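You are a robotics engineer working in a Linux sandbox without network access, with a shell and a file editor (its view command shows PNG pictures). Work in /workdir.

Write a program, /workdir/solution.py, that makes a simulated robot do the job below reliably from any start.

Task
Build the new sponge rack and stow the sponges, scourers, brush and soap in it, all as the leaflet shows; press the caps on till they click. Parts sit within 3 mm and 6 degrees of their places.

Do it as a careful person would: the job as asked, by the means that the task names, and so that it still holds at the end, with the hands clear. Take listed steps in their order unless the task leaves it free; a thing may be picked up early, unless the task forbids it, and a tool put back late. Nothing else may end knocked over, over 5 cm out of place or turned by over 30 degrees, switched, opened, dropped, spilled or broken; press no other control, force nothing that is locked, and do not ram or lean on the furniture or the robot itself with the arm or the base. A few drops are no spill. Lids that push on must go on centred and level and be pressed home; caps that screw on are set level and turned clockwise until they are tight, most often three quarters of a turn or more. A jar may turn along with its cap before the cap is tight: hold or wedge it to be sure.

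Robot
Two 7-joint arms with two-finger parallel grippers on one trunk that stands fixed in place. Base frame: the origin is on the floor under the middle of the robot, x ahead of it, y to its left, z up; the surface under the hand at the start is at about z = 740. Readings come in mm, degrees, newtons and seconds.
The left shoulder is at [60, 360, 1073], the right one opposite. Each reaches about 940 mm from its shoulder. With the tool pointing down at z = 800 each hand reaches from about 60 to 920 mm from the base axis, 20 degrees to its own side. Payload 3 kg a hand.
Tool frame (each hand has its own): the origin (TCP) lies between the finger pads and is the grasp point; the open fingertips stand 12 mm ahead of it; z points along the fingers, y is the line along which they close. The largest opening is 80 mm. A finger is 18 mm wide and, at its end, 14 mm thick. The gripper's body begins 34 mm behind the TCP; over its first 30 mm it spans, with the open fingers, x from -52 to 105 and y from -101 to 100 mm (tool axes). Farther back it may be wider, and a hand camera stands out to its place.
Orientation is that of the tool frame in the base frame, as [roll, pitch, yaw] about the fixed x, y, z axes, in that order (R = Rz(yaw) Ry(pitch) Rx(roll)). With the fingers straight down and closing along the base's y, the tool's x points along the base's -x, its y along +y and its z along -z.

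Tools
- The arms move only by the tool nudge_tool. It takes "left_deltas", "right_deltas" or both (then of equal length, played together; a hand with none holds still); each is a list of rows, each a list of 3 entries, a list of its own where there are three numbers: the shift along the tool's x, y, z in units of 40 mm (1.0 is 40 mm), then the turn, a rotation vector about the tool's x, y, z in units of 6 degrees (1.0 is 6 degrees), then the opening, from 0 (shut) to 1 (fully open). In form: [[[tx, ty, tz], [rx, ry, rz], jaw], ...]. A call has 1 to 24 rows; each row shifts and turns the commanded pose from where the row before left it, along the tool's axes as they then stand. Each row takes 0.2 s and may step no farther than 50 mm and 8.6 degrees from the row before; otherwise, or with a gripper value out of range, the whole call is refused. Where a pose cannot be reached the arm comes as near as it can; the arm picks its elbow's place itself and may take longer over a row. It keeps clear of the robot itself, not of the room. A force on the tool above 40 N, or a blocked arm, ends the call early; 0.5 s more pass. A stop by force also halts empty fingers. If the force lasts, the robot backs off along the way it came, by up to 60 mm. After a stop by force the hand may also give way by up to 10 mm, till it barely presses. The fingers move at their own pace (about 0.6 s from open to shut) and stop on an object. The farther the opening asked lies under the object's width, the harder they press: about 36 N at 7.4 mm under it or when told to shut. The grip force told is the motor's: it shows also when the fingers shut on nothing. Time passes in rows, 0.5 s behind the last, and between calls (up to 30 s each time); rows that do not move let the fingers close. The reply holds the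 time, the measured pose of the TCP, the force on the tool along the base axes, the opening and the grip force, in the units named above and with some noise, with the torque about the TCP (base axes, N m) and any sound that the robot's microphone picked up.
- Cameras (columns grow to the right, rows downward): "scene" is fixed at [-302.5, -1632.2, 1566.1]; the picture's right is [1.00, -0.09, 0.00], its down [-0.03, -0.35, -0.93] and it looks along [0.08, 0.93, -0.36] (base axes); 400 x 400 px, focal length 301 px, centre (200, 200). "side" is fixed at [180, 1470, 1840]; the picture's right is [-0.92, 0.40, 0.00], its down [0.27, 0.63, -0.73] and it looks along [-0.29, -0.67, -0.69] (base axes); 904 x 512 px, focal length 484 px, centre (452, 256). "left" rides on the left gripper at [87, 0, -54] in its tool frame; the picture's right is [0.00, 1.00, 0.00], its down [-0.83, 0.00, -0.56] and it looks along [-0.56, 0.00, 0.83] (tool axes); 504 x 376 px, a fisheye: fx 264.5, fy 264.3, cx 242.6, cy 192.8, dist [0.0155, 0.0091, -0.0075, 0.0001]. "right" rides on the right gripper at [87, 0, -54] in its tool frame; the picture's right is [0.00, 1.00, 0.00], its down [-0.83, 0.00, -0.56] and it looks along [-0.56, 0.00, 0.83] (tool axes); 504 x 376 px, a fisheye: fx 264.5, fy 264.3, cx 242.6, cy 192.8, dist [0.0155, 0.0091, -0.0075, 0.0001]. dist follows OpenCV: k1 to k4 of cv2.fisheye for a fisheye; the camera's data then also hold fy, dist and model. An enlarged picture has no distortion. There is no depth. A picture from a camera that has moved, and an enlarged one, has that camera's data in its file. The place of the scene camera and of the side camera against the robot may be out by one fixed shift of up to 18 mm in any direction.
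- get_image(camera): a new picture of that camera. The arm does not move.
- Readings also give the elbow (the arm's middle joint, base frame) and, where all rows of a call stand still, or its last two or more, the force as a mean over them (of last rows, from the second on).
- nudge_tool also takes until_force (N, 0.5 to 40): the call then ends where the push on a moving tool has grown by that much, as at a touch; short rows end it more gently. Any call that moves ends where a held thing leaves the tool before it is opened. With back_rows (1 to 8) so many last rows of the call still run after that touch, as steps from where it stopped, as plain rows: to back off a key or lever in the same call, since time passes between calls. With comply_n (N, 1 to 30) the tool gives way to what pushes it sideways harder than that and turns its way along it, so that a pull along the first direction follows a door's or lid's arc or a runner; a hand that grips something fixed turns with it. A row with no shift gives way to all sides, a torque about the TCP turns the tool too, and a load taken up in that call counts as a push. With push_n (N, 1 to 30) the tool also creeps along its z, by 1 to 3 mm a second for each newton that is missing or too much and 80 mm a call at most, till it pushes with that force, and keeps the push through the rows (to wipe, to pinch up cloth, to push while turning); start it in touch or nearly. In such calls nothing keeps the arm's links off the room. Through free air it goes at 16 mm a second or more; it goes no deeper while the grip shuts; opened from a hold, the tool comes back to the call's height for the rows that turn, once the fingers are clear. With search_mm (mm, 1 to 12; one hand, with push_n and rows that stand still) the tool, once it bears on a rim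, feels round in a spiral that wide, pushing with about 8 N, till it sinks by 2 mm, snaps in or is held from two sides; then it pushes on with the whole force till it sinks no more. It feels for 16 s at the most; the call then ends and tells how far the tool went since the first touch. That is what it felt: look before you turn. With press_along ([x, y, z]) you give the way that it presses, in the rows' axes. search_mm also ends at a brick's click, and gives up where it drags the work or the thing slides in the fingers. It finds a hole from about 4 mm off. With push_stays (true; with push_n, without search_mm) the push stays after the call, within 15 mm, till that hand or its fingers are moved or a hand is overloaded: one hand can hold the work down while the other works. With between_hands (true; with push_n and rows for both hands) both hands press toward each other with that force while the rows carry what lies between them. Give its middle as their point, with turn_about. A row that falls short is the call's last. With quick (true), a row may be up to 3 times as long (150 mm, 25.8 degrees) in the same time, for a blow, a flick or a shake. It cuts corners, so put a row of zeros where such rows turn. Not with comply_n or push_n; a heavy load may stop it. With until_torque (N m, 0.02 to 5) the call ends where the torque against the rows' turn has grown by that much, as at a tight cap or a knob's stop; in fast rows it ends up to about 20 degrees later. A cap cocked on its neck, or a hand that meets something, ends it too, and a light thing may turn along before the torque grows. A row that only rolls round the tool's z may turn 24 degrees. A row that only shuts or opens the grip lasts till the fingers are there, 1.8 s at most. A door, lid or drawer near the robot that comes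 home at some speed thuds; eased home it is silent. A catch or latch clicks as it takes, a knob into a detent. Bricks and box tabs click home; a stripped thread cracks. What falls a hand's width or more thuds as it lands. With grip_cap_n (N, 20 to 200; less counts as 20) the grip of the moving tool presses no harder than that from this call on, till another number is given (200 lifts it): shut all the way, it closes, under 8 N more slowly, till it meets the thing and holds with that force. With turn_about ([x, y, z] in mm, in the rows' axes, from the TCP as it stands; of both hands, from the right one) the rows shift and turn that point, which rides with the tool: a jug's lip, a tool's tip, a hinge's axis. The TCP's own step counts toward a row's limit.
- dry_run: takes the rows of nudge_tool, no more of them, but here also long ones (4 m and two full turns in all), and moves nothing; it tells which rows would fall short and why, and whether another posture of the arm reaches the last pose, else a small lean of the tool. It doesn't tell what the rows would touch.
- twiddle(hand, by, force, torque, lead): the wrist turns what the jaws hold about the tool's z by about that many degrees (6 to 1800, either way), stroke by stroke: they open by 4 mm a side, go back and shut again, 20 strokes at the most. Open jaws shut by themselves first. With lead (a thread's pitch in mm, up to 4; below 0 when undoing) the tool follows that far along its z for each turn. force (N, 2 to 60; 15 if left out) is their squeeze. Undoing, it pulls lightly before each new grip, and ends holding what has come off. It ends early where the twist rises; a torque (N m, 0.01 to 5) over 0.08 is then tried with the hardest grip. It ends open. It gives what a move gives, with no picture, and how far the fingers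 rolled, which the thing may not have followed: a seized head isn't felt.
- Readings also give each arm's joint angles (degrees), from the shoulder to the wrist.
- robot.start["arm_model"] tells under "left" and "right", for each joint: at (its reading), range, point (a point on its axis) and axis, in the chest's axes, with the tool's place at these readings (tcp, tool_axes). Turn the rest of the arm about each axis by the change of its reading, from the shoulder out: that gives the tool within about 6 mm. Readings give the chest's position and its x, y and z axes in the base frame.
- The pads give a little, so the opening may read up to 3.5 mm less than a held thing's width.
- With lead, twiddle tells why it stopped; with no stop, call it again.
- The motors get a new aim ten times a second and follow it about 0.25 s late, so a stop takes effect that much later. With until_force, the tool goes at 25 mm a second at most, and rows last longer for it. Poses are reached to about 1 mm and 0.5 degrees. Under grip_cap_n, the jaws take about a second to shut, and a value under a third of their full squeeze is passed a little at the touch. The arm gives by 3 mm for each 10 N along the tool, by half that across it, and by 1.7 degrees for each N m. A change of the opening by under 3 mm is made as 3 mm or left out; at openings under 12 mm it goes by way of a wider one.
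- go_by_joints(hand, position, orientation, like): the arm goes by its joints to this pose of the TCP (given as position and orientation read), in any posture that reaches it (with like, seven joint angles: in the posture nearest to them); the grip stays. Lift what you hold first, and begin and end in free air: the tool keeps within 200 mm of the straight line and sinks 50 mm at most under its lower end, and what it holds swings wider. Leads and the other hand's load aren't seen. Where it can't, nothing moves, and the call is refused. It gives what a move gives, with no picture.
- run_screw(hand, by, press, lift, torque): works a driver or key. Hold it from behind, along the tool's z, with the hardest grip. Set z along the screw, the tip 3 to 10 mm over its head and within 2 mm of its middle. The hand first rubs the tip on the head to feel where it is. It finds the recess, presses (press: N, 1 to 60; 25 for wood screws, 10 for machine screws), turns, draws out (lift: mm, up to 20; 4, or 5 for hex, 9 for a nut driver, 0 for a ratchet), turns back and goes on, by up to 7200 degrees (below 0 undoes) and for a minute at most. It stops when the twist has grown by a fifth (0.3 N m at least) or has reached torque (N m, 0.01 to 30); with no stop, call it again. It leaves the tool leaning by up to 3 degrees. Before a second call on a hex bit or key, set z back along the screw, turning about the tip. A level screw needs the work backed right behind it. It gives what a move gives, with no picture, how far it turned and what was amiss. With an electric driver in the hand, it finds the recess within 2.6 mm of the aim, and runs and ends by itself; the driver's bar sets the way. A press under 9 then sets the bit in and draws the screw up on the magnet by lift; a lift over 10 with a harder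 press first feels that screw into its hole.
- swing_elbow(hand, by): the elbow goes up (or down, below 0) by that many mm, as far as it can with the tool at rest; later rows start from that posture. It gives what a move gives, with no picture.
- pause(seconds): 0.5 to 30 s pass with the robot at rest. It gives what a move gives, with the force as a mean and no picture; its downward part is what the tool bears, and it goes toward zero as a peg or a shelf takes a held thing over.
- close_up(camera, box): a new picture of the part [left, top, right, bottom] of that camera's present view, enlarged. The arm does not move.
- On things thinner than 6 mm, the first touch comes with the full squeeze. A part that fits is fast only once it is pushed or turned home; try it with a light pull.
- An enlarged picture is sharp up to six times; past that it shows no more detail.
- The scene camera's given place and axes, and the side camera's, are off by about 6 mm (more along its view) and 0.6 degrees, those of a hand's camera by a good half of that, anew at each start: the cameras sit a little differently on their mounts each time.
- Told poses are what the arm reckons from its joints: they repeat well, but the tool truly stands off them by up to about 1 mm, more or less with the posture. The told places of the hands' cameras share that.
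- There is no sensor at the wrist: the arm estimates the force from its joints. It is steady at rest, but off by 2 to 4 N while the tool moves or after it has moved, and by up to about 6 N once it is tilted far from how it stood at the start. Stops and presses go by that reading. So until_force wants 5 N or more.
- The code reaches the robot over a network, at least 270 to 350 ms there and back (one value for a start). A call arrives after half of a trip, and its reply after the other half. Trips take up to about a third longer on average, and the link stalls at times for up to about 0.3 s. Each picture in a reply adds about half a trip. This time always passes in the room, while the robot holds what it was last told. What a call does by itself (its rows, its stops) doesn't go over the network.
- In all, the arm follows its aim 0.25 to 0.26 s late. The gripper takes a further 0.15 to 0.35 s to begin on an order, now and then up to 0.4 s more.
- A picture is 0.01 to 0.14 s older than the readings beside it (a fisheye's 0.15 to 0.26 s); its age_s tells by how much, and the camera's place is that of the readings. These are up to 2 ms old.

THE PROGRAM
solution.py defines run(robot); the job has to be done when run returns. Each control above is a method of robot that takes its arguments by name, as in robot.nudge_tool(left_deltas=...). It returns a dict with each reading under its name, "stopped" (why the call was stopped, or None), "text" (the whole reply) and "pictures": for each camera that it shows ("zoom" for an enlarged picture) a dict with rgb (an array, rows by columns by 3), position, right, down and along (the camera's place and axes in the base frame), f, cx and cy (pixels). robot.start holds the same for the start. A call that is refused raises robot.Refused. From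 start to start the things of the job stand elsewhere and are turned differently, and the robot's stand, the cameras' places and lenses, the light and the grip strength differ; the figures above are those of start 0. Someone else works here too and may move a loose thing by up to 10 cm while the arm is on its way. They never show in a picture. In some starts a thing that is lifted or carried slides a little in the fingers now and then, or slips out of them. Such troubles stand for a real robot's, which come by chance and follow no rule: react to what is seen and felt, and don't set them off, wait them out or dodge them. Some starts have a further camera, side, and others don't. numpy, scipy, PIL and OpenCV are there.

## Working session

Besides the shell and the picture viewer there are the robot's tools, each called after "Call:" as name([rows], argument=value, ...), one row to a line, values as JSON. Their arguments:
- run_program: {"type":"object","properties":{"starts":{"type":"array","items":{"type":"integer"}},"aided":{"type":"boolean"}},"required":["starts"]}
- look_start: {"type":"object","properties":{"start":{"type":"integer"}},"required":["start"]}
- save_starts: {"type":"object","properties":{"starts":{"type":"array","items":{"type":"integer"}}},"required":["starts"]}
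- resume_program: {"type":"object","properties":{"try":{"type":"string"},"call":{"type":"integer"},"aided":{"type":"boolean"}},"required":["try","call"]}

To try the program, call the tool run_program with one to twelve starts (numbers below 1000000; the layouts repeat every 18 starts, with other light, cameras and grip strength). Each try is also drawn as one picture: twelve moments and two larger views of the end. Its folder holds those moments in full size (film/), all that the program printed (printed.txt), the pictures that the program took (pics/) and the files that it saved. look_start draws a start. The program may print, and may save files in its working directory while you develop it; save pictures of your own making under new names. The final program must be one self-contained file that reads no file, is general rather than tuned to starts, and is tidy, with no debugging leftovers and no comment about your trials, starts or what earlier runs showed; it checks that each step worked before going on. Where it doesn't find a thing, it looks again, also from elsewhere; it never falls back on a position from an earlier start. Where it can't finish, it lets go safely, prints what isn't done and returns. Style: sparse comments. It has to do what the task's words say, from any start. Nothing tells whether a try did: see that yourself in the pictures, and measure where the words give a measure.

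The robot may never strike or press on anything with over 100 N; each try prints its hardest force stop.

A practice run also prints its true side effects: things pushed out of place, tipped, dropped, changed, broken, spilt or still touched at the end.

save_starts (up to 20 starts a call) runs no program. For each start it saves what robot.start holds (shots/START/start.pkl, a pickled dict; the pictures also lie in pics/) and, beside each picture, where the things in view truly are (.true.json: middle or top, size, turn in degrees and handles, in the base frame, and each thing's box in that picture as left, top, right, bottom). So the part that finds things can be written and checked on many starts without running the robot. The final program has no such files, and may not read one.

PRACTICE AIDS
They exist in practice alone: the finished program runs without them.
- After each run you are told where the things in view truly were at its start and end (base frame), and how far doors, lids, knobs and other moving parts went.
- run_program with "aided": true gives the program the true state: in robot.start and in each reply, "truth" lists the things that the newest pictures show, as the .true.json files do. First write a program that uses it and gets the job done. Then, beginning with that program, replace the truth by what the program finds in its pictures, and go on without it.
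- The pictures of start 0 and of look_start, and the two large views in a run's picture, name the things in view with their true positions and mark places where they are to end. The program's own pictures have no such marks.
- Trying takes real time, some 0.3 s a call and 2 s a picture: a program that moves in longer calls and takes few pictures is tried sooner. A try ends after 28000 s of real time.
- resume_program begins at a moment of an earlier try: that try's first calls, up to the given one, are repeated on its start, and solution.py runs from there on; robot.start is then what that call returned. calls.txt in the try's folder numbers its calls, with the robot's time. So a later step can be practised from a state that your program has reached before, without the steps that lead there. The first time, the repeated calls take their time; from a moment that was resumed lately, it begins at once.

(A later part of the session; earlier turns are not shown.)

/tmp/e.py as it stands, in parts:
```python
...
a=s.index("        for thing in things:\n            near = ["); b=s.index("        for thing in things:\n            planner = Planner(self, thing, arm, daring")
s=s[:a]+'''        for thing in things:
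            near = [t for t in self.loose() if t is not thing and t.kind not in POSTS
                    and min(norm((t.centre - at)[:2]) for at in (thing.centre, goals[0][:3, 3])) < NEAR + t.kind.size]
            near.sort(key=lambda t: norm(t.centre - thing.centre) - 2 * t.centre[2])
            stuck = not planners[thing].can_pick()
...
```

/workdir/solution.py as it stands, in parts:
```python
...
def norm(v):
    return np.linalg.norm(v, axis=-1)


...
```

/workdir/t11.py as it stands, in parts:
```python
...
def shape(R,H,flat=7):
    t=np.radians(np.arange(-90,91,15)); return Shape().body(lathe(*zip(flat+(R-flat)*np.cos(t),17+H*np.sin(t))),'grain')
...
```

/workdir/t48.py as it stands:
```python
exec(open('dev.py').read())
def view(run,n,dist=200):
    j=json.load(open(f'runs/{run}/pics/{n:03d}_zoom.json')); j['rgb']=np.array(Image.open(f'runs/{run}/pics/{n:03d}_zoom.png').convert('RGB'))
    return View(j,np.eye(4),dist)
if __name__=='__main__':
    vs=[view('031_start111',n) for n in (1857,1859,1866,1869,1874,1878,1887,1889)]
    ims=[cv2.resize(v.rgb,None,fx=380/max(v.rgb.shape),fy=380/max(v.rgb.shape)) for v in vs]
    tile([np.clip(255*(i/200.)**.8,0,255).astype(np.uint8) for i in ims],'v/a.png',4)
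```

View /workdir/runs/035_start127/film.png

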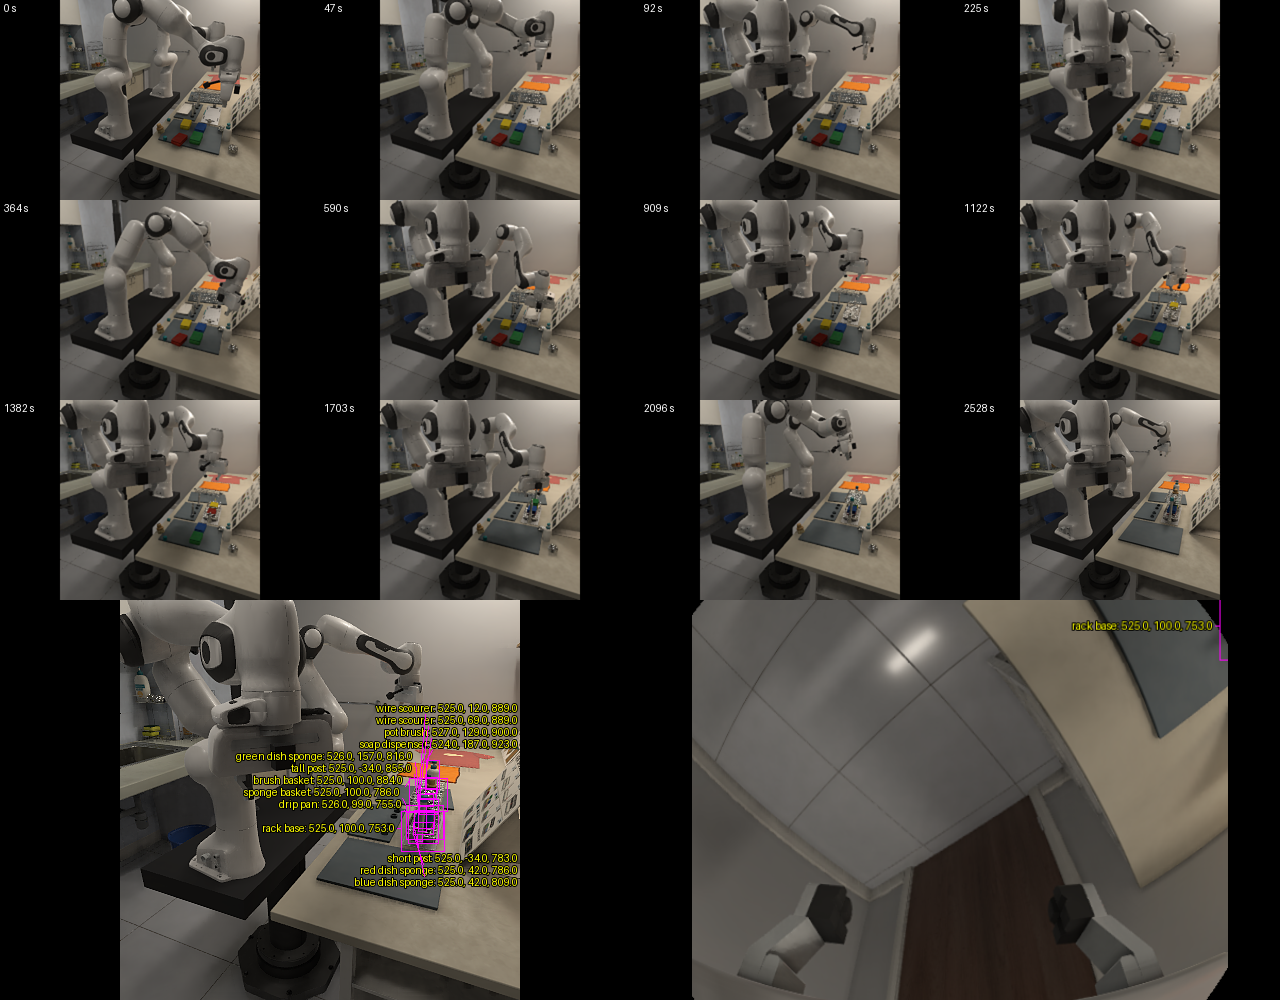

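View /workdir/runs/035_start128/film.png

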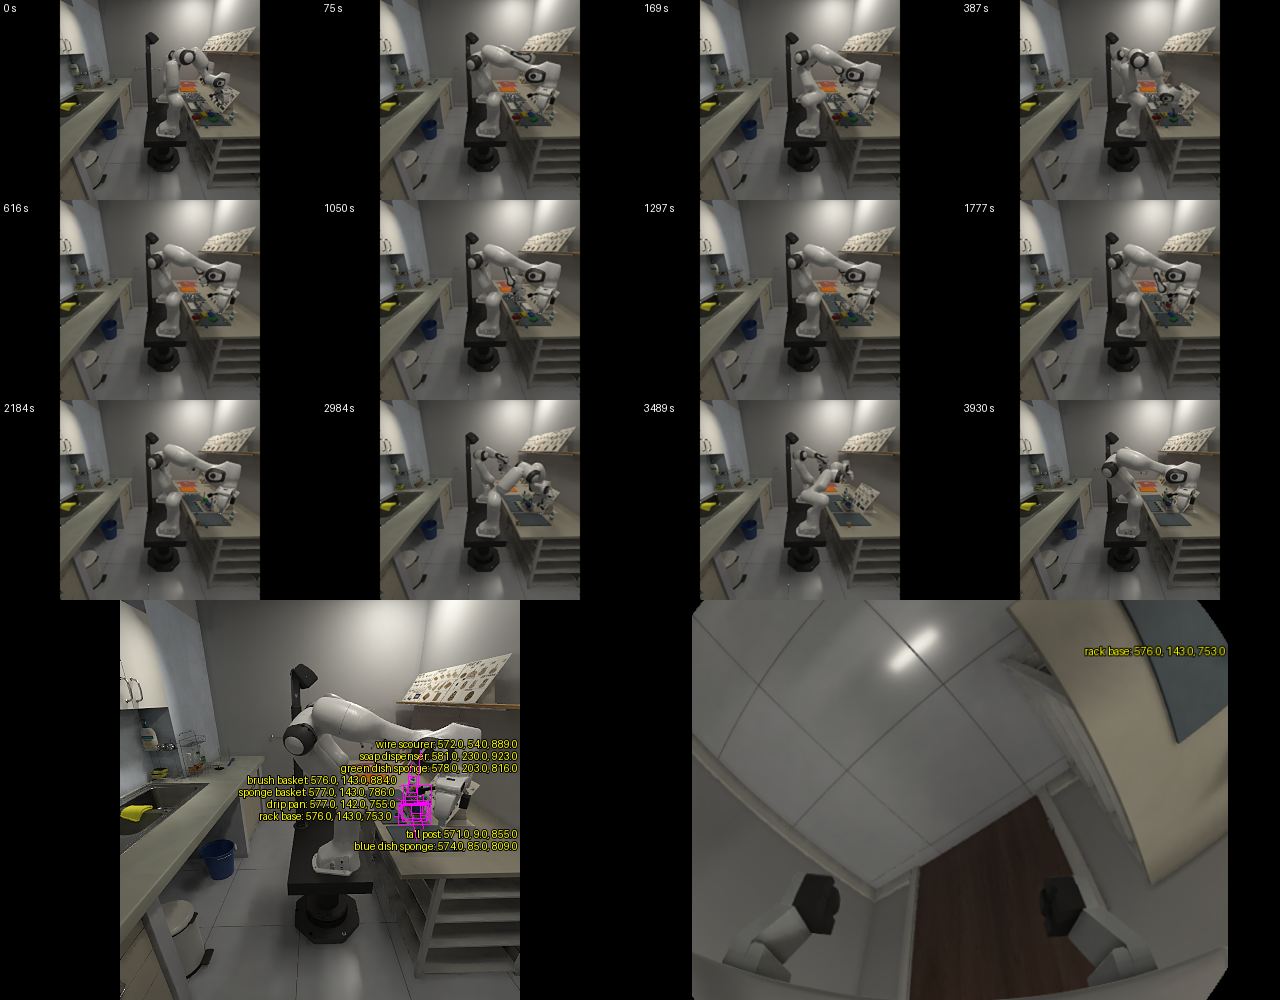

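```bash
cd /workdir && head -5 runs/035_start127/calls.txt | cut -c1-300; cat t53.py; cat pv.py; ls runs/035_start127/pics | tail -30
```

```text
1 4.9 s nudge_tool
2 8.5 s nudge_tool
3 10.5 s nudge_tool
4 10.9 s close_up
5 13.3 s nudge_tool
import json,glob,os,numpy as np,sys
d='runs/'+sys.argv[1]
fs=sorted(glob.glob(d+'/pics/*_zoom.json'),key=lambda f:int(os.path.basename(f).split('_')[0]))
out=[]
for f in fs:
    n=int(os.path.basename(f).split('_')[0])
    if int(sys.argv[2])<=n<=int(sys.argv[3]):
        j=json.load(open(f)); R=np.column_stack([j['right'],j['down'],j['along']])
        C=np.column_stack([[0,1,0],[-0.8276,0,-0.5613],[-0.5613,0,0.8276]]); T=R@C.T; p=np.array(j['position'])-T@[87,0,-54]
        out.append('%d (%d,%d,%d) y%d s%d'%(n,*p.round(),np.degrees(np.arctan2(T[1,1],T[0,1])),np.degrees(np.arccos(min(1,-T[2,2])))))
print(' | '.join(out))
exec(open('t48.py').read().split("if __name__")[0])
run=sys.argv[1]; size=int(sys.argv[2]); cols=int(sys.argv[3]); ims=[]
for n in map(int,sys.argv[4:]):
    v=view(run,n); k=size/max(v.rgb.shape); i=cv2.resize(v.rgb,None,fx=k,fy=k,interpolation=cv2.INTER_AREA)
    i=np.clip(255*(i/220.)**.8,0,255).astype(np.uint8); cv2.putText(i,str(n),(3,14),0,.5,(255,255,0)); ims.append(i)
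tile(ims,'v/a.png',cols)
951_zoom.json
951_zoom.png
953_zoom.json
953_zoom.png
957_zoom.json
957_zoom.png
959_zoom.json
959_zoom.png
961_zoom.json
961_zoom.png
965_zoom.json
965_zoom.png
968_zoom.json
968_zoom.png
973_zoom.json
973_zoom.png
975_zoom.json
975_zoom.png
984_zoom.json
984_zoom.png
987_zoom.json
987_zoom.png
991_zoom.json
991_zoom.png
993_zoom.json
993_zoom.png
996_zoom.json
996_zoom.png
998_zoom.json
998_zoom.png
```

```bash
cd /workdir && cat > lastpics.py <<'E'
import sys,glob,os,cv2,numpy as np
rows=[]
for d in sorted(glob.glob('runs/'+sys.argv[1])):
    fs=sorted(glob.glob(d+'/pics/*_zoom.png'),key=lambda f:int(os.path.basename(f).split('_')[0]))
    n=int(sys.argv[2]); S=int(sys.argv[3]); ims=[]
    for f in fs[-n:]:
        i=cv2.imread(f); k=S/max(i.shape[:2]); i=cv2.resize(i,None,fx=k,fy=k,interpolation=cv2.INTER_AREA)
        i=np.clip(255*(i/220.)**.8,0,255).astype(np.uint8)
        c=np.zeros((S,S,3),np.uint8); c[:i.shape[0],:i.shape[1]]=i[:S,:S]
        cv2.putText(c,d[-3:]+':'+os.path.basename(f).split('_')[0],(3,14),0,.5,(0,255,255)); ims.append(c)
    rows.append(np.hstack(ims))
cv2.imwrite('v/a.png',np.vstack(rows))
E
python lastpics.py '035_*' 8 200; cat src/z_run.py
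```

```text
def run(robot):
    job = Job(robot)
    for stage in job.finish, job.leave:
        try:
            stage()
        except Exception as reason:
            print(f'Cannot go on: {reason}')
    job.report()
```

View /workdir/v/a.png

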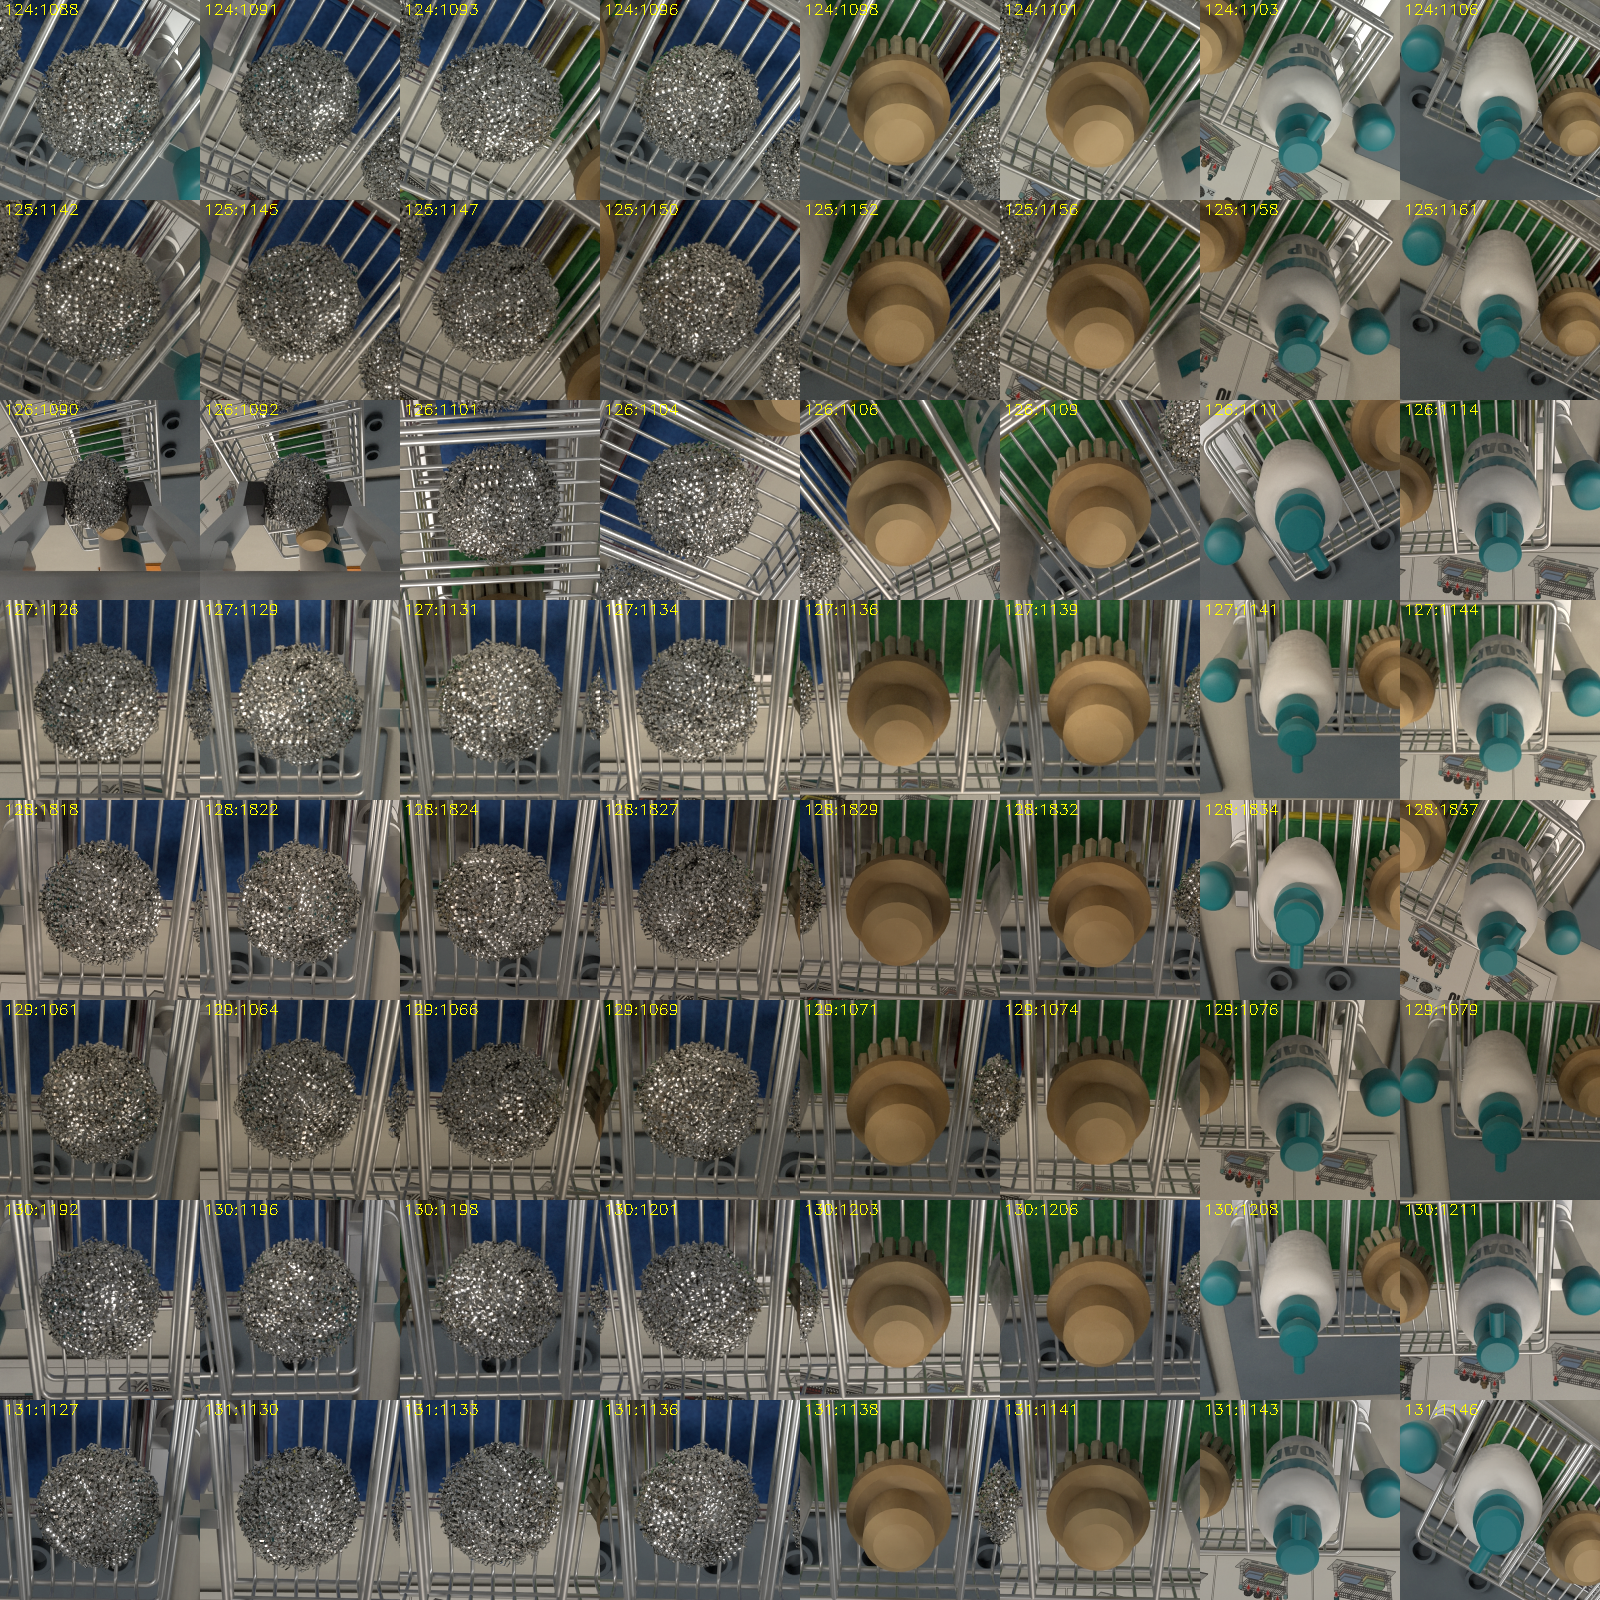

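Call:
run_program(starts=[132,133,134,135,136,137,138,139])

```text
start 132: the program ran to its end; ended at 2431 s after 980 calls; force stops 0; side effects: none; picture: runs/036_start132/film.png
truly, at the start (base frame, mm): rack base middle [523.0, 110.0, 753.0], turned -89.0 degrees; drip pan middle [327.0, 67.0, 758.0], turned -92.0 degrees; sponge basket middle [445.0, 355.0, 765.0], turned 3.0 degrees; brush basket middle [503.0, 543.0, 765.0], turned -28.0 degrees; short post middle [402.0, 154.0, 786.0], turned -87.0 degrees; tall post middle [399.0, 214.0, 804.0], turned -87.0 degrees; short post middle [406.0, 64.0, 786.0], turned -87.0 degrees; tall post middle [408.0, 4.0, 804.0], turned -87.0 degrees; yellow dish sponge middle [400.0, -150.0, 764.0], turned -87.0 degrees; green dish sponge middle [484.0, -323.0, 764.0], turned -115.0 degrees; red dish sponge middle [400.0, -270.0, 762.0], turned -88.0 degrees; blue dish sponge middle [490.0, -150.0, 761.0], turned -93.0 degrees; soap dispenser middle [668.0, -168.0, 791.0], turned 49.0 degrees; pot brush middle [270.0, -306.0, 772.0], turned 170.0 degrees; wire scourer middle [584.0, -156.0, 767.0], turned -54.0 degrees; wire scourer middle [663.0, -259.0, 757.0], turned -38.0 degrees
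truly, at the end (base frame, mm): rack base middle [523.0, 110.0, 753.0], turned -89.0 degrees; drip pan middle [523.0, 111.0, 755.0], turned 91.0 degrees; sponge basket middle [523.0, 110.0, 786.0], turned 91.0 degrees; brush basket middle [523.0, 110.0, 884.0], turned -89.0 degrees; short post middle [520.0, 244.0, 783.0], turned -89.0 degrees; tall post middle [520.0, 243.0, 855.0], turned -85.0 degrees; short post middle [526.0, -24.0, 783.0], turned -86.0 degrees; tall post middle [525.0, -23.0, 855.0], turned -85.0 degrees; yellow dish sponge middle [521.0, 168.0, 788.0], turned -89.0 degrees; green dish sponge middle [521.0, 167.0, 816.0], turned -89.0 degrees; red dish sponge middle [522.0, 52.0, 786.0], turned -90.0 degrees; blue dish sponge middle [523.0, 53.0, 809.0], turned -89.0 degrees; soap dispenser middle [521.0, 198.0, 923.0], turned -90.0 degrees; pot brush middle [523.0, 139.0, 900.0], turned 152.0 degrees; wire scourer middle [523.0, 80.0, 889.0], turned 2.0 degrees; wire scourer middle [524.0, 22.0, 889.0], turned -6.0 degrees
The rack is built and filled.

start 133: the program ran to its end; ended at 2638 s after 1112 calls; force stops 0; side effects: none; picture: runs/036_start133/film.png
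truly, at the start (base frame, mm): rack base middle [575.0, 150.0, 753.0], turned -90.0 degrees; drip pan middle [373.0, 137.0, 758.0], turned -89.0 degrees; sponge basket middle [501.0, 374.0, 765.0], turned -2.0 degrees; brush basket middle [513.0, 595.0, 764.0], turned -39.0 degrees; short post middle [446.0, 183.0, 786.0], turned -89.0 degrees; tall post middle [445.0, 243.0, 804.0], turned -89.0 degrees; short post middle [447.0, 93.0, 786.0], turned -89.0 degrees; tall post middle [448.0, 33.0, 804.0], turned -89.0 degrees; yellow dish sponge middle [450.0, -100.0, 764.0], turned -87.0 degrees; green dish sponge middle [553.0, -305.0, 762.0], turned 84.0 degrees; red dish sponge middle [450.0, -220.0, 762.0], turned -88.0 degrees; blue dish sponge middle [554.0, -153.0, 761.0], turned 90.0 degrees; soap dispenser middle [698.0, -139.0, 791.0], turned -139.0 degrees; pot brush middle [358.0, -218.0, 778.0], turned 101.0 degrees; wire scourer middle [718.0, -253.0, 757.0], turned 133.0 degrees; wire scourer middle [627.0, -160.0, 767.0], turned -90.0 degrees
truly, at the end (base frame, mm): rack base middle [575.0, 150.0, 753.0], turned -90.0 degrees; drip pan middle [574.0, 150.0, 755.0], turned -90.0 degrees; sponge basket middle [575.0, 150.0, 786.0], turned -90.0 degrees; brush basket middle [575.0, 150.0, 884.0], turned -90.0 degrees; short post middle [575.0, 284.0, 783.0], turned -87.0 degrees; tall post middle [574.0, 285.0, 855.0], turned -92.0 degrees; short post middle [575.0, 16.0, 783.0], turned -85.0 degrees; tall post middle [574.0, 16.0, 855.0], turned -94.0 degrees; yellow dish sponge middle [574.0, 207.0, 788.0], turned -90.0 degrees; green dish sponge middle [575.0, 209.0, 816.0], turned 90.0 degrees; red dish sponge middle [575.0, 92.0, 786.0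], turned -90.0 degrees; blue dish sponge middle [575.0, 91.0, 809.0], turned 90.0 degrees; soap dispenser middle [576.0, 237.0, 923.0], turned -91.0 degrees; pot brush middle [574.0, 179.0, 900.0], turned 74.0 degrees; wire scourer middle [575.0, 64.0, 889.0], turned 161.0 degrees; wire scourer middle [574.0, 120.0, 889.0], turned -30.0 degrees
no clear way for the right arm; trying again
The rack is built and filled.

start 134: the program ran to its end; ended at 2456 s after 1017 calls; force stops 0; side effects: none; picture: runs/036_start134/film.png
truly, at the start (base frame, mm): rack base middle [525.0, 200.0, 753.0], turned -90.0 degrees; drip pan middle [332.0, 200.0, 758.0], turned -90.0 degrees; sponge basket middle [460.0, 443.0, 765.0], turned 1.0 degrees; brush basket middle [475.0, 640.0, 764.0], turned 157.0 degrees; short post middle [406.0, 245.0, 786.0], turned -90.0 degrees; tall post middle [406.0, 305.0, 804.0], turned -90.0 degrees; short post middle [406.0, 155.0, 786.0], turned -90.0 degrees; tall post middle [406.0, 95.0, 804.0], turned -90.0 degrees; yellow dish sponge middle [400.0, -50.0, 764.0], turned -87.0 degrees; green dish sponge middle [490.0, -170.0, 764.0], turned -92.0 degrees; red dish sponge middle [413.0, -261.0, 759.0], turned -94.0 degrees; blue dish sponge middle [490.0, -50.0, 761.0], turned -93.0 degrees; soap dispenser middle [658.0, -60.0, 791.0], turned 111.0 degrees; pot brush middle [419.0, -139.0, 778.0], turned -128.0 degrees; wire scourer middle [663.0, -178.0, 757.0], turned -21.0 degrees; wire scourer middle [577.0, -110.0, 767.0], turned -90.0 degrees
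truly, at the end (base frame, mm): rack base middle [525.0, 200.0, 753.0], turned -90.0 degrees; drip pan middle [526.0, 199.0, 755.0], turned -90.0 degrees; sponge basket middle [525.0, 200.0, 786.0], turned 90.0 degrees; brush basket middle [525.0, 200.0, 884.0], turned 90.0 degrees; short post middle [525.0, 334.0, 783.0], turned -85.0 degrees; tall post middle [525.0, 334.0, 855.0], turned -92.0 degrees; short post middle [525.0, 66.0, 783.0], turned -91.0 degrees; tall post middle [526.0, 66.0, 855.0], turned -92.0 degrees; yellow dish sponge middle [524.0, 257.0, 788.0], turned -90.0 degrees; green dish sponge middle [524.0, 257.0, 816.0], turned -90.0 degrees; red dish sponge middle [525.0, 141.0, 786.0], turned -90.0 degrees; blue dish sponge middle [526.0, 143.0, 809.0], turned -90.0 degrees; soap dispenser middle [525.0, 286.0, 923.0], turned -91.0 degrees; pot brush middle [525.0, 228.0, 900.0], turned -126.0 degrees; wire scourer middle [526.0, 111.0, 889.0], turned 20.0 degrees; wire scourer middle [525.0, 170.0, 889.0], turned -38.0 degrees
The rack is built and filled.

start 135: the program ran to its end; ended at 2464 s after 1008 calls; force stops 0; side effects: none; picture: runs/036_start135/film.png
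truly, at the start (base frame, mm): rack base middle [511.0, 213.0, 753.0], turned -90.0 degrees; drip pan middle [331.0, 215.0, 758.0], turned -91.0 degrees; sponge basket middle [453.0, 472.0, 765.0], turned -1.0 degrees; brush basket middle [455.0, 596.0, 765.0], turned -1.0 degrees; short post middle [405.0, 259.0, 786.0], turned -91.0 degrees; tall post middle [405.0, 319.0, 804.0], turned -91.0 degrees; short post middle [404.0, 169.0, 786.0], turned -91.0 degrees; tall post middle [404.0, 109.0, 804.0], turned -91.0 degrees; yellow dish sponge middle [400.0, -50.0, 764.0], turned -87.0 degrees; green dish sponge middle [490.0, -170.0, 764.0], turned -92.0 degrees; red dish sponge middle [400.0, -170.0, 762.0], turned -88.0 degrees; blue dish sponge middle [490.0, -50.0, 761.0], turned -93.0 degrees; soap dispenser middle [651.0, -113.0, 791.0], turned -149.0 degrees; pot brush middle [327.0, -144.0, 778.0], turned -124.0 degrees; wire scourer middle [669.0, -203.0, 757.0], turned -103.0 degrees; wire scourer middle [577.0, -110.0, 767.0], turned -90.0 degrees
truly, at the end (base frame, mm): rack base middle [511.0, 213.0, 753.0], turned -90.0 degrees; drip pan middle [512.0, 213.0, 755.0], turned -90.0 degrees; sponge basket middle [512.0, 213.0, 786.0], turned -90.0 degrees; brush basket middle [512.0, 214.0, 884.0], turned -90.0 degrees; short post middle [511.0, 348.0, 783.0], turned -89.0 degrees; tall post middle [511.0, 348.0, 855.0], turned -89.0 degrees; short post middle [512.0, 79.0, 783.0], turned -86.0 degrees; tall post middle [513.0, 79.0, 855.0], turned -91.0 degrees; yellow dish sponge middle [512.0, 271.0, 788.0], turned -90.0 degrees; green dish sponge middle [512.0, 271.0, 816.0], turned -90.0 degrees; red dish sponge middle [513.0, 155.0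, 786.0], turned -90.0 degrees; blue dish sponge middle [513.0, 156.0, 809.0], turned -89.0 degrees; soap dispenser middle [512.0, 300.0, 923.0], turned -86.0 degrees; pot brush middle [511.0, 242.0, 900.0], turned -123.0 degrees; wire scourer middle [512.0, 125.0, 889.0], turned -89.0 degrees; wire scourer middle [512.0, 185.0, 889.0], turned -147.0 degrees
The rack is built and filled.

start 136: the program ran to its end; ended at 2612 s after 1118 calls; force stops 0; side effects: none; picture: runs/036_start136/film.png
truly, at the start (base frame, mm): rack base middle [512.0, 246.0, 753.0], turned -91.0 degrees; drip pan middle [311.0, 224.0, 758.0], turned -95.0 degrees; sponge basket middle [439.0, 490.0, 765.0], turned -2.0 degrees; brush basket middle [440.0, 648.0, 765.0], turned -6.0 degrees; short post middle [406.0, 295.0, 786.0], turned -90.0 degrees; tall post middle [406.0, 355.0, 804.0], turned -90.0 degrees; short post middle [406.0, 205.0, 786.0], turned -90.0 degrees; tall post middle [406.0, 145.0, 804.0], turned -90.0 degrees; yellow dish sponge middle [400.0, 0.0, 764.0], turned -87.0 degrees; green dish sponge middle [490.0, -120.0, 764.0], turned -92.0 degrees; red dish sponge middle [400.0, -120.0, 762.0], turned -88.0 degrees; blue dish sponge middle [490.0, 0.0, 761.0], turned -93.0 degrees; soap dispenser middle [577.0, -150.0, 801.0], turned -90.0 degrees; pot brush middle [300.0, -211.0, 773.0], turned -126.0 degrees; wire scourer middle [650.0, -2.0, 757.0], turned 173.0 degrees; wire scourer middle [631.0, -81.0, 761.0], turned -165.0 degrees
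truly, at the end (base frame, mm): rack base middle [512.0, 246.0, 753.0], turned -91.0 degrees; drip pan middle [513.0, 247.0, 755.0], turned 89.0 degrees; sponge basket middle [512.0, 247.0, 786.0], turned 89.0 degrees; brush basket middle [512.0, 246.0, 884.0], turned -91.0 degrees; short post middle [515.0, 380.0, 783.0], turned -91.0 degrees; tall post middle [515.0, 380.0, 855.0], turned -92.0 degrees; short post middle [508.0, 113.0, 783.0], turned -90.0 degrees; tall post middle [508.0, 113.0, 855.0], turned -92.0 degrees; yellow dish sponge middle [513.0, 304.0, 788.0], turned -90.0 degrees; green dish sponge middle [513.0, 305.0, 816.0], turned -92.0 degrees; red dish sponge middle [510.0, 188.0, 786.0], turned -91.0 degrees; blue dish sponge middle [511.0, 189.0, 809.0], turned -91.0 degrees; soap dispenser middle [515.0, 333.0, 923.0], turned -90.0 degrees; pot brush middle [513.0, 275.0, 900.0], turned -41.0 degrees; wire scourer middle [511.0, 218.0, 889.0], turned 169.0 degrees; wire scourer middle [509.0, 158.0, 889.0], turned -61.0 degrees
The rack is built and filled.

start 137: the program ran to its end; ended at 3169 s after 1420 calls; force stops 0; side effects: none; picture: runs/036_start137/film.png
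truly, at the start (base frame, mm): rack base middle [619.0, 209.0, 753.0], turned -85.0 degrees; drip pan middle [422.0, 210.0, 758.0], turned -92.0 degrees; sponge basket middle [540.0, 451.0, 765.0], turned 2.0 degrees; brush basket middle [473.0, 570.0, 765.0], turned -2.0 degrees; short post middle [497.0, 253.0, 786.0], turned -92.0 degrees; tall post middle [499.0, 313.0, 804.0], turned -92.0 degrees; short post middle [495.0, 163.0, 786.0], turned -92.0 degrees; tall post middle [493.0, 103.0, 804.0], turned -92.0 degrees; yellow dish sponge middle [677.0, -206.0, 764.0], turned -81.0 degrees; green dish sponge middle [590.0, -170.0, 764.0], turned -92.0 degrees; red dish sponge middle [500.0, -170.0, 762.0], turned -88.0 degrees; blue dish sponge middle [590.0, -50.0, 761.0], turned -93.0 degrees; soap dispenser middle [775.0, -122.0, 791.0], turned 77.0 degrees; pot brush middle [417.0, -266.0, 772.0], turned -174.0 degrees; wire scourer middle [677.0, -25.0, 767.0], turned -90.0 degrees; wire scourer middle [677.0, -110.0, 767.0], turned -90.0 degrees
truly, at the end (base frame, mm): rack base middle [618.0, 209.0, 753.0], turned -85.0 degrees; drip pan middle [619.0, 210.0, 755.0], turned 95.0 degrees; sponge basket middle [619.0, 209.0, 786.0], turned -85.0 degrees; brush basket middle [619.0, 209.0, 884.0], turned -85.0 degrees; short post middle [607.0, 342.0, 783.0], turned -83.0 degrees; tall post middle [607.0, 342.0, 855.0], turned -89.0 degrees; short post middle [631.0, 75.0, 783.0], turned -100.0 degrees; tall post middle [631.0, 75.0, 855.0], turned -99.0 degrees; yellow dish sponge middle [614.0, 267.0, 788.0], turned -85.0 degrees; green dish sponge middle [613.0, 265.0, 816.0], turned -85.0 degrees; red dish sponge middle [625.0, 150.0, 786.0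], turned -85.0 degrees; blue dish sponge middle [624.0, 151.0, 809.0], turned -85.0 degrees; soap dispenser middle [611.0, 295.0, 923.0], turned -85.0 degrees; pot brush middle [617.0, 238.0, 900.0], turned -95.0 degrees; wire scourer middle [622.0, 181.0, 889.0], turned -147.0 degrees; wire scourer middle [627.0, 122.0, 889.0], turned -145.0 degrees
the fingers have no proper hold of the sponge basket; trying again
The rack is built and filled.

start 138: the program ran to its end; ended at 2861 s after 1209 calls; force stops 0; side effects: none; picture: runs/036_start138/film.png
truly, at the start (base frame, mm): rack base middle [506.0, 303.0, 753.0], turned -90.0 degrees; drip pan middle [332.0, 300.0, 758.0], turned -90.0 degrees; sponge basket middle [439.0, 553.0, 765.0], turned -6.0 degrees; brush basket middle [421.0, 718.0, 765.0], turned 173.0 degrees; short post middle [406.0, 345.0, 786.0], turned -90.0 degrees; tall post middle [406.0, 405.0, 804.0], turned -90.0 degrees; short post middle [406.0, 255.0, 786.0], turned -90.0 degrees; tall post middle [406.0, 195.0, 804.0], turned -90.0 degrees; yellow dish sponge middle [315.0, -116.0, 764.0], turned -178.0 degrees; green dish sponge middle [490.0, -70.0, 764.0], turned -92.0 degrees; red dish sponge middle [400.0, -70.0, 762.0], turned -88.0 degrees; blue dish sponge middle [490.0, 50.0, 761.0], turned -93.0 degrees; soap dispenser middle [595.0, 100.0, 801.0], turned 16.0 degrees; pot brush middle [277.0, -30.0, 773.0], turned 121.0 degrees; wire scourer middle [658.0, 2.0, 757.0], turned 48.0 degrees; wire scourer middle [635.0, -89.0, 761.0], turned -121.0 degrees
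truly, at the end (base frame, mm): rack base middle [506.0, 303.0, 753.0], turned -90.0 degrees; drip pan middle [507.0, 302.0, 755.0], turned -90.0 degrees; sponge basket middle [506.0, 303.0, 786.0], turned -90.0 degrees; brush basket middle [506.0, 302.0, 884.0], turned 90.0 degrees; short post middle [506.0, 437.0, 783.0], turned -84.0 degrees; tall post middle [506.0, 437.0, 855.0], turned -91.0 degrees; short post middle [506.0, 169.0, 783.0], turned -88.0 degrees; tall post middle [506.0, 168.0, 855.0], turned -92.0 degrees; yellow dish sponge middle [506.0, 360.0, 788.0], turned -90.0 degrees; green dish sponge middle [505.0, 360.0, 816.0], turned -90.0 degrees; red dish sponge middle [507.0, 246.0, 786.0], turned -89.0 degrees; blue dish sponge middle [505.0, 245.0, 809.0], turned -89.0 degrees; soap dispenser middle [505.0, 389.0, 923.0], turned -90.0 degrees; pot brush middle [507.0, 331.0, 900.0], turned 7.0 degrees; wire scourer middle [506.0, 216.0, 889.0], turned 58.0 degrees; wire scourer middle [506.0, 273.0, 889.0], turned -90.0 degrees
The rack is built and filled.

start 139: the program ran to its end; ended at 2644 s after 1031 calls; force stops 0; side effects: none; picture: runs/036_start139/film.png
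truly, at the start (base frame, mm): rack base middle [630.0, 113.0, 753.0], turned -89.0 degrees; drip pan middle [433.0, 109.0, 758.0], turned -92.0 degrees; sponge basket middle [570.0, 348.0, 765.0], turned 0.0 degrees; brush basket middle [596.0, 538.0, 765.0], turned 36.0 degrees; short post middle [508.0, 152.0, 786.0], turned -92.0 degrees; tall post middle [510.0, 212.0, 804.0], turned -92.0 degrees; short post middle [505.0, 62.0, 786.0], turned -92.0 degrees; tall post middle [503.0, 2.0, 804.0], turned -92.0 degrees; yellow dish sponge middle [475.0, -172.0, 764.0], turned 159.0 degrees; green dish sponge middle [590.0, -270.0, 764.0], turned -92.0 degrees; red dish sponge middle [435.0, -274.0, 762.0], turned -174.0 degrees; blue dish sponge middle [590.0, -150.0, 761.0], turned -93.0 degrees; soap dispenser middle [743.0, -153.0, 791.0], turned 120.0 degrees; pot brush middle [376.0, -202.0, 773.0], turned 150.0 degrees; wire scourer middle [672.0, -226.0, 767.0], turned -94.0 degrees; wire scourer middle [750.0, -300.0, 757.0], turned 147.0 degrees
truly, at the end (base frame, mm): rack base middle [630.0, 113.0, 753.0], turned -89.0 degrees; drip pan middle [630.0, 113.0, 755.0], turned -89.0 degrees; sponge basket middle [630.0, 113.0, 786.0], turned -89.0 degrees; brush basket middle [630.0, 112.0, 884.0], turned 91.0 degrees; short post middle [627.0, 247.0, 783.0], turned -89.0 degrees; tall post middle [627.0, 246.0, 855.0], turned -93.0 degrees; short post middle [632.0, -21.0, 783.0], turned -92.0 degrees; tall post middle [632.0, -22.0, 855.0], turned -90.0 degrees; yellow dish sponge middle [628.0, 171.0, 788.0], turned 91.0 degrees; green dish sponge middle [630.0, 171.0, 816.0], turned -89.0 degrees; red dish sponge middle [633.0, 54.0, 786.0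], turned 92.0 degrees; blue dish sponge middle [632.0, 54.0, 809.0], turned -89.0 degrees; soap dispenser middle [629.0, 198.0, 923.0], turned -91.0 degrees; pot brush middle [629.0, 140.0, 900.0], turned 123.0 degrees; wire scourer middle [630.0, 82.0, 889.0], turned -29.0 degrees; wire scourer middle [632.0, 26.0, 889.0], turned -147.0 degrees
no clear way for the left arm; trying again
no clear way for the right arm; trying again
The rack is built and filled.
```

```bash
cd /workdir && grep -n -E "^(PLACES|STEPS|PLAN|ORDER|SLOTS|[A-Z_]+ = \[)" solution.py | head; grep -n -E "Step\(|'soap'|87|\b58\b|134" solution.py | head -40; cat fin.py | head -40; grep -n -i "click" solution.py
```

```text
688:STOCK = [SPONGE_BASKET, BRUSH_BASKET, YELLOW, GREEN, RED, BLUE, BRUSH, SOAP, CAP, CAP, SCOURER, SCOURER,
672:PITCH = 134.0
679:SPONGE_BASKET, BRUSH_BASKET = basket('sponge', [0]), basket('brush', [0, -58, 58])
684:SOAP = Kind('soap', soap_shape(), 360, [((0, 0, 85), None, 21), ((0, 0, 50), None, 42)], rolls=True, good=0.45,
695:CAMERA = frame(np.column_stack([Y, [-0.8276, 0, -0.5613], [-0.5613, 0, 0.8276]]), (87, 0, -54))
1112:                views.append(self.overview(660 - aside, y, 58, aside, arm))
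1429:               ((YELLOW, -58, 34), (RED, 58, 34), (GREEN, -58, 62), (BLUE, 58, 58))]
1433:    rest = [Slot(kind, [upper], x, 132) for kind, x in ((SCOURER, 87), (SCOURER, 29), (BRUSH, -29), (SOAP, -87))]
import pickle,glob,sys,numpy as np
XS={'drip pan':[0],'sponge basket':[0],'brush basket':[0],'short post':[-134,134],'tall post':[-134,134],'yellow dish sponge':[-58],'green dish sponge':[-58],'red dish sponge':[58],'blue dish sponge':[58],'wire scourer':[87,29],'pot brush':[-29],'soap dispenser':[-87]}
for pat in sys.argv[1:]:
  for r in sorted(glob.glob('runs/'+pat)):
    last={}; fs=sorted(glob.glob(r+'/t[0-9]*.pkl'),key=lambda f:int(f.split('/t')[-1][:-4])); base=None
    for f in fs[-40:]:
        T=pickle.load(open(f,'rb')); T=T['things'] if isinstance(T,dict) else T
        base=next((t for t in T if t['name']=='rack base'),base)
        if not base: continue
        a=np.radians(base['yaw']); R=np.array([[np.cos(a),np.sin(a)],[-np.sin(a),np.cos(a)]])
        for t in T:
            if t['name'] in XS:
                p=R@(np.array(t['centre'][:2])-base['centre'][:2]); x=min(XS[t['name']],key=lambda x:abs(p[0]-x))
                if np.linalg.norm(p-[x,0])<20: last[t['name'],x]=(np.linalg.norm(p-[x,0]),t.get('tilt') or 0)
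    print(r[5:],len(last),' '.join('%s:%.1f%s'%(k[0][:3],v[0],'/%d°'%v[1] if v[1] else '') for k,v in last.items() if v[0]>1.5 or v[1]>1))
1678:        self.clicked = set()
1883:        """Presses a cap home with the shut fingertips, until it clicks."""
1901:            if clicks(arm.heard):
1902:                self.clicked.add(cap)
1969:            if self.sits(slot, slot.leeway) or slot.thing in self.clicked:
1970:                if slot.kind is CAP and slot.thing not in self.clicked:
1991:        if way.final and clicks(way.arm.heard):
1992:            self.clicked.add(thing)
2017:                  'a cap has not clicked' if slot.kind is CAP and slot.thing not in self.clicked else
2042:def clicks(sounds):
2043:    return 'snap' in sounds or 'click' in sounds
```

```bash
cd /workdir && cat > end036.py <<'E'
import numpy as np
N=['pan','sbasket','bbasket','short','tall','short','tall','yellow','green','red','blue','soap','brush','scourer','scourer']
X={'pan':[0],'sbasket':[0],'bbasket':[0],'short':[-134,134],'tall':[-134,134],'yellow':[-58],'green':[-58],'red':[58],'blue':[58],'soap':[-87],'brush':[-29],'scourer':[29,87]}
D={
132:"523 110 -89;523 111 91;523 110 91;523 110 -89;520 244 -89;520 243 -85;526 -24 -86;525 -23 -85;521 168 -89;521 167 -89;522 52 -90;523 53 -89;521 198 -90;523 139 152;523 80 2;524 22 -6",
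133:"575 150 -90;574 150 -90;575 150 -90;575 150 -90;575 284 -87;574 285 -92;575 16 -85;574 16 -94;574 207 -90;575 209 90;575 92 -90;575 91 90;576 237 -91;574 179 74;575 64 161;574 120 -30",
134:"525 200 -90;526 199 -90;525 200 90;525 200 90;525 334 -85;525 334 -92;525 66 -91;526 66 -92;524 257 -90;524 257 -90;525 141 -90;526 143 -90;525 286 -91;525 228 -126;526 111 20;525 170 -38",
135:"511 213 -90;512 213 -90;512 213 -90;512 214 -90;511 348 -89;511 348 -89;512 79 -86;513 79 -91;512 271 -90;512 271 -90;513 155 -90;513 156 -89;512 300 -86;511 242 -123;512 125 -89;512 185 -147",
136:"512 246 -91;513 247 89;512 247 89;512 246 -91;515 380 -91;515 380 -92;508 113 -90;508 113 -92;513 304 -90;513 305 -92;510 188 -91;511 189 -91;515 333 -90;513 275 -41;511 218 169;509 158 -61",
137:"618 209 -85;619 210 95;619 209 -85;619 209 -85;607 342 -83;607 342 -89;631 75 -100;631 75 -99;614 267 -85;613 265 -85;625 150 -85;624 151 -85;611 295 -85;617 238 -95;622 181 -147;627 122 -145",
138:"506 303 -90;507 302 -90;506 303 -90;506 302 90;506 437 -84;506 437 -91;506 169 -88;506 168 -92;506 360 -90;505 360 -90;507 246 -89;505 245 -89;505 389 -90;507 331 7;506 216 58;506 273 -90",
139:"630 113 -89;630 113 -89;630 113 -89;630 112 91;627 247 -89;627 246 -93;632 -21 -92;632 -22 -90;628 171 91;630 171 -89;633 54 92;632 54 -89;629 198 -91;629 140 123;630 82 -29;632 26 -147"}
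for s,t in D.items():
    A=np.array([[float(v) for v in r.split()] for r in t.split(';')]); b=A[0]; P=A[1:]
    u=P[5,:2]-P[3,:2]; u/=np.linalg.norm(u); R=np.array([u,[-u[1],u[0]]])
    e=[(min(np.linalg.norm(R@(p[:2]-b[:2])-[x,0]) for x in X[n]),n) for n,p in zip(N,P)]
    a=[(abs((p[2]-b[2]+90)%180-90),n) for n,p in zip(N,P) if n not in('short','tall','brush','scourer')]
    print(s,'worst %.1f mm (%s)'%max(e),'worst %.0f deg (%s)'%max(a))
E
python end036.py; sed -n 1880,1912p solution.py; sed -n 1960,2043p solution.py
```

```text
132 worst 2.3 mm (red) worst 1 deg (soap)
133 worst 1.4 mm (yellow) worst 1 deg (soap)
134 worst 2.2 mm (scourer) worst 1 deg (soap)
135 worst 2.0 mm (blue) worst 4 deg (soap)
136 worst 1.4 mm (pan) worst 1 deg (yellow)
137 worst 2.2 mm (red) worst 0 deg (yellow)
138 worst 1.4 mm (soap) worst 1 deg (red)
139 worst 2.2 mm (red) worst 2 deg (soap)
        arm.grip(OPEN)

    def press(self, cap):
        """Presses a cap home with the shut fingertips, until it clicks."""
        top = apply(cap.pose, (0, 0, CAP.high[2] + 12))
        space = self.space(cap)
        tools = [(arm, tool_down(top, yaw)) for arm in (self.active, self.other(self.active)) for yaw in range(-180, 180, 15)]
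        tools.sort(key=lambda option: gap(option[0].aim, option[1])[1] + 500 * (option[0] is not self.active))
        arm, tool = next(((arm, tool) for arm, tool in tools if space.room(tool, 0) > 8
                          and space.route(arm, arm.aim, arm.joints, raised(tool, 30), OPEN)
                          and arm.posture(raised(tool, -25)) is not None), (None, None))
        if not arm:
            raise Trouble('no hand can press the cap')
        self.use(arm)
        self.travel(arm, raised(tool, 30))
        arm.grip(0)
        arm.heard = ''
        arm.go(raised(tool, 6), stride=8)
        for force in 18, 28, 35:
            arm.feel(raised(tool, -28), force, 1.5)
            arm.go(raised(tool, 6), stride=8)
            if clicks(arm.heard):
                self.clicked.add(cap)
                break
        arm.go(raised(tool, 45))
        arm.grip(OPEN)

    def put_back(self):
        """Sets the held thing down where it came from, or else where the hand is."""
        thing, way = self.hold.thing, self.hold.way
        with suppress(Trouble):
            self.travel(way.arm, raised(self.hold.origin @ way.grip, LIFT), self.space(thing), (thing.kind, way.grip))
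        lowest = apply(way.arm.pose @ inverse(way.grip), thing.kind.hull)[:, 2].min()
                        self.place(thing, way)
                        return True
        return False

    def advance(self, slot):
        """Takes a step nearer to having the slot filled, or finds that it is."""
        if slot.thing and slot.thing.pose is not None and (slot.thing.placed or self.sits(slot, LEEWAYS[-1])):
            self.locate(slot.thing, self.active)
            slot.thing.placed = bool(slot.thing.placed or self.sits(slot, LEEWAYS[-1]))
            if self.sits(slot, slot.leeway) or slot.thing in self.clicked:
                if slot.kind is CAP and slot.thing not in self.clicked:
                    self.press(slot.thing)
                slot.done, slot.efforts, slot.true = True, max(slot.efforts, 4), self.sits(slot)
                return
            aside = miss(slot.kind, slot.thing.pose, slot.goal)[0]
            slot.allowance = shift(*-0.35 * aside * (norm(aside) < 6 and not slot.depth))
        slot.tries += 1
        things = [slot.thing] if slot.thing else [t for t in self.stock if t.kind is slot.kind and all(s.thing is not t for s in self.slots)]
        for thing in things:
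            if thing.pose is None:
                self.search(thing)
        things.sort(key=lambda t: t.centre[1] * np.sign(self.base.centre[1] - slot.goal[1, 3]) * (-1) ** (slot.tries // 3))
        thing, way, views = self.prepare(things, slot)
        if not way.width:
            return self.shove(thing, way)
        self.pick(thing, way, views)
        if thing in things:
            slot.thing = thing
        self.place(thing, way)
        thing.placed, thing.attempts = way.final, []
        slot.efforts += way.final
        if way.final and clicks(way.arm.heard):
            self.clicked.add(thing)

    def finish(self):
        for attempt in range(3):
            try:
                self.take_stock()
                break
            except Trouble as trouble:
                if attempt == 2:
                    raise
                print(f'{trouble}; looking again')
                self.rearrange(self.active, self.active.aim)
        self.work()
        self.doubt()
        self.work()

    def leave(self):
        """Puts down what a hand still holds and takes both hands away."""
        with suppress(Trouble):
            self.recover()
        for arm in sorted(self.arms, key=lambda arm: arm is not self.active):
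            self.park(arm)

    def report(self):
        faults = [f'the {slot.kind.name} is not in the rack' if not slot.done else
                  'a cap has not clicked' if slot.kind is CAP and slot.thing not in self.clicked else
                  None if slot.true else f'the {slot.kind.name} sits off its place' for slot in self.slots]
        print('Not done: ' + '; '.join(filter(None, faults)) if any(faults) else 'The rack is built and filled.')

    def work(self):
        """Goes through the leaflet's steps; a slot that gives trouble waits for the others of its step."""
        mishaps = dict.fromkeys(self.slots, 0)
        while not all(slot.done for slot in self.slots):
            step = next(step for step in self.steps if not all(slot.done for slot in step))
            slot = min((slot for slot in step if not slot.done), key=lambda slot: (mishaps[slot] // Impasse.weight, not slot.thing, mishaps[slot]))
            if slot.tries + mishaps[slot] > 22:
                raise Trouble(f'the {slot.kind.name} will not go into its place')
            try:
                self.recover()
                if step is self.steps[1] and self.clearings:
                    self.clearings -= 1
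                    self.clearings *= self.make_room()
                else:
                    self.advance(slot)
            except Trouble as trouble:
                print(f'{trouble}; trying again')
                mishaps[slot] += trouble.weight
                slot.efforts += trouble.weight * bool(slot.thing and slot.thing.placed)


def clicks(sounds):
    return 'snap' in sounds or 'click' in sounds
```

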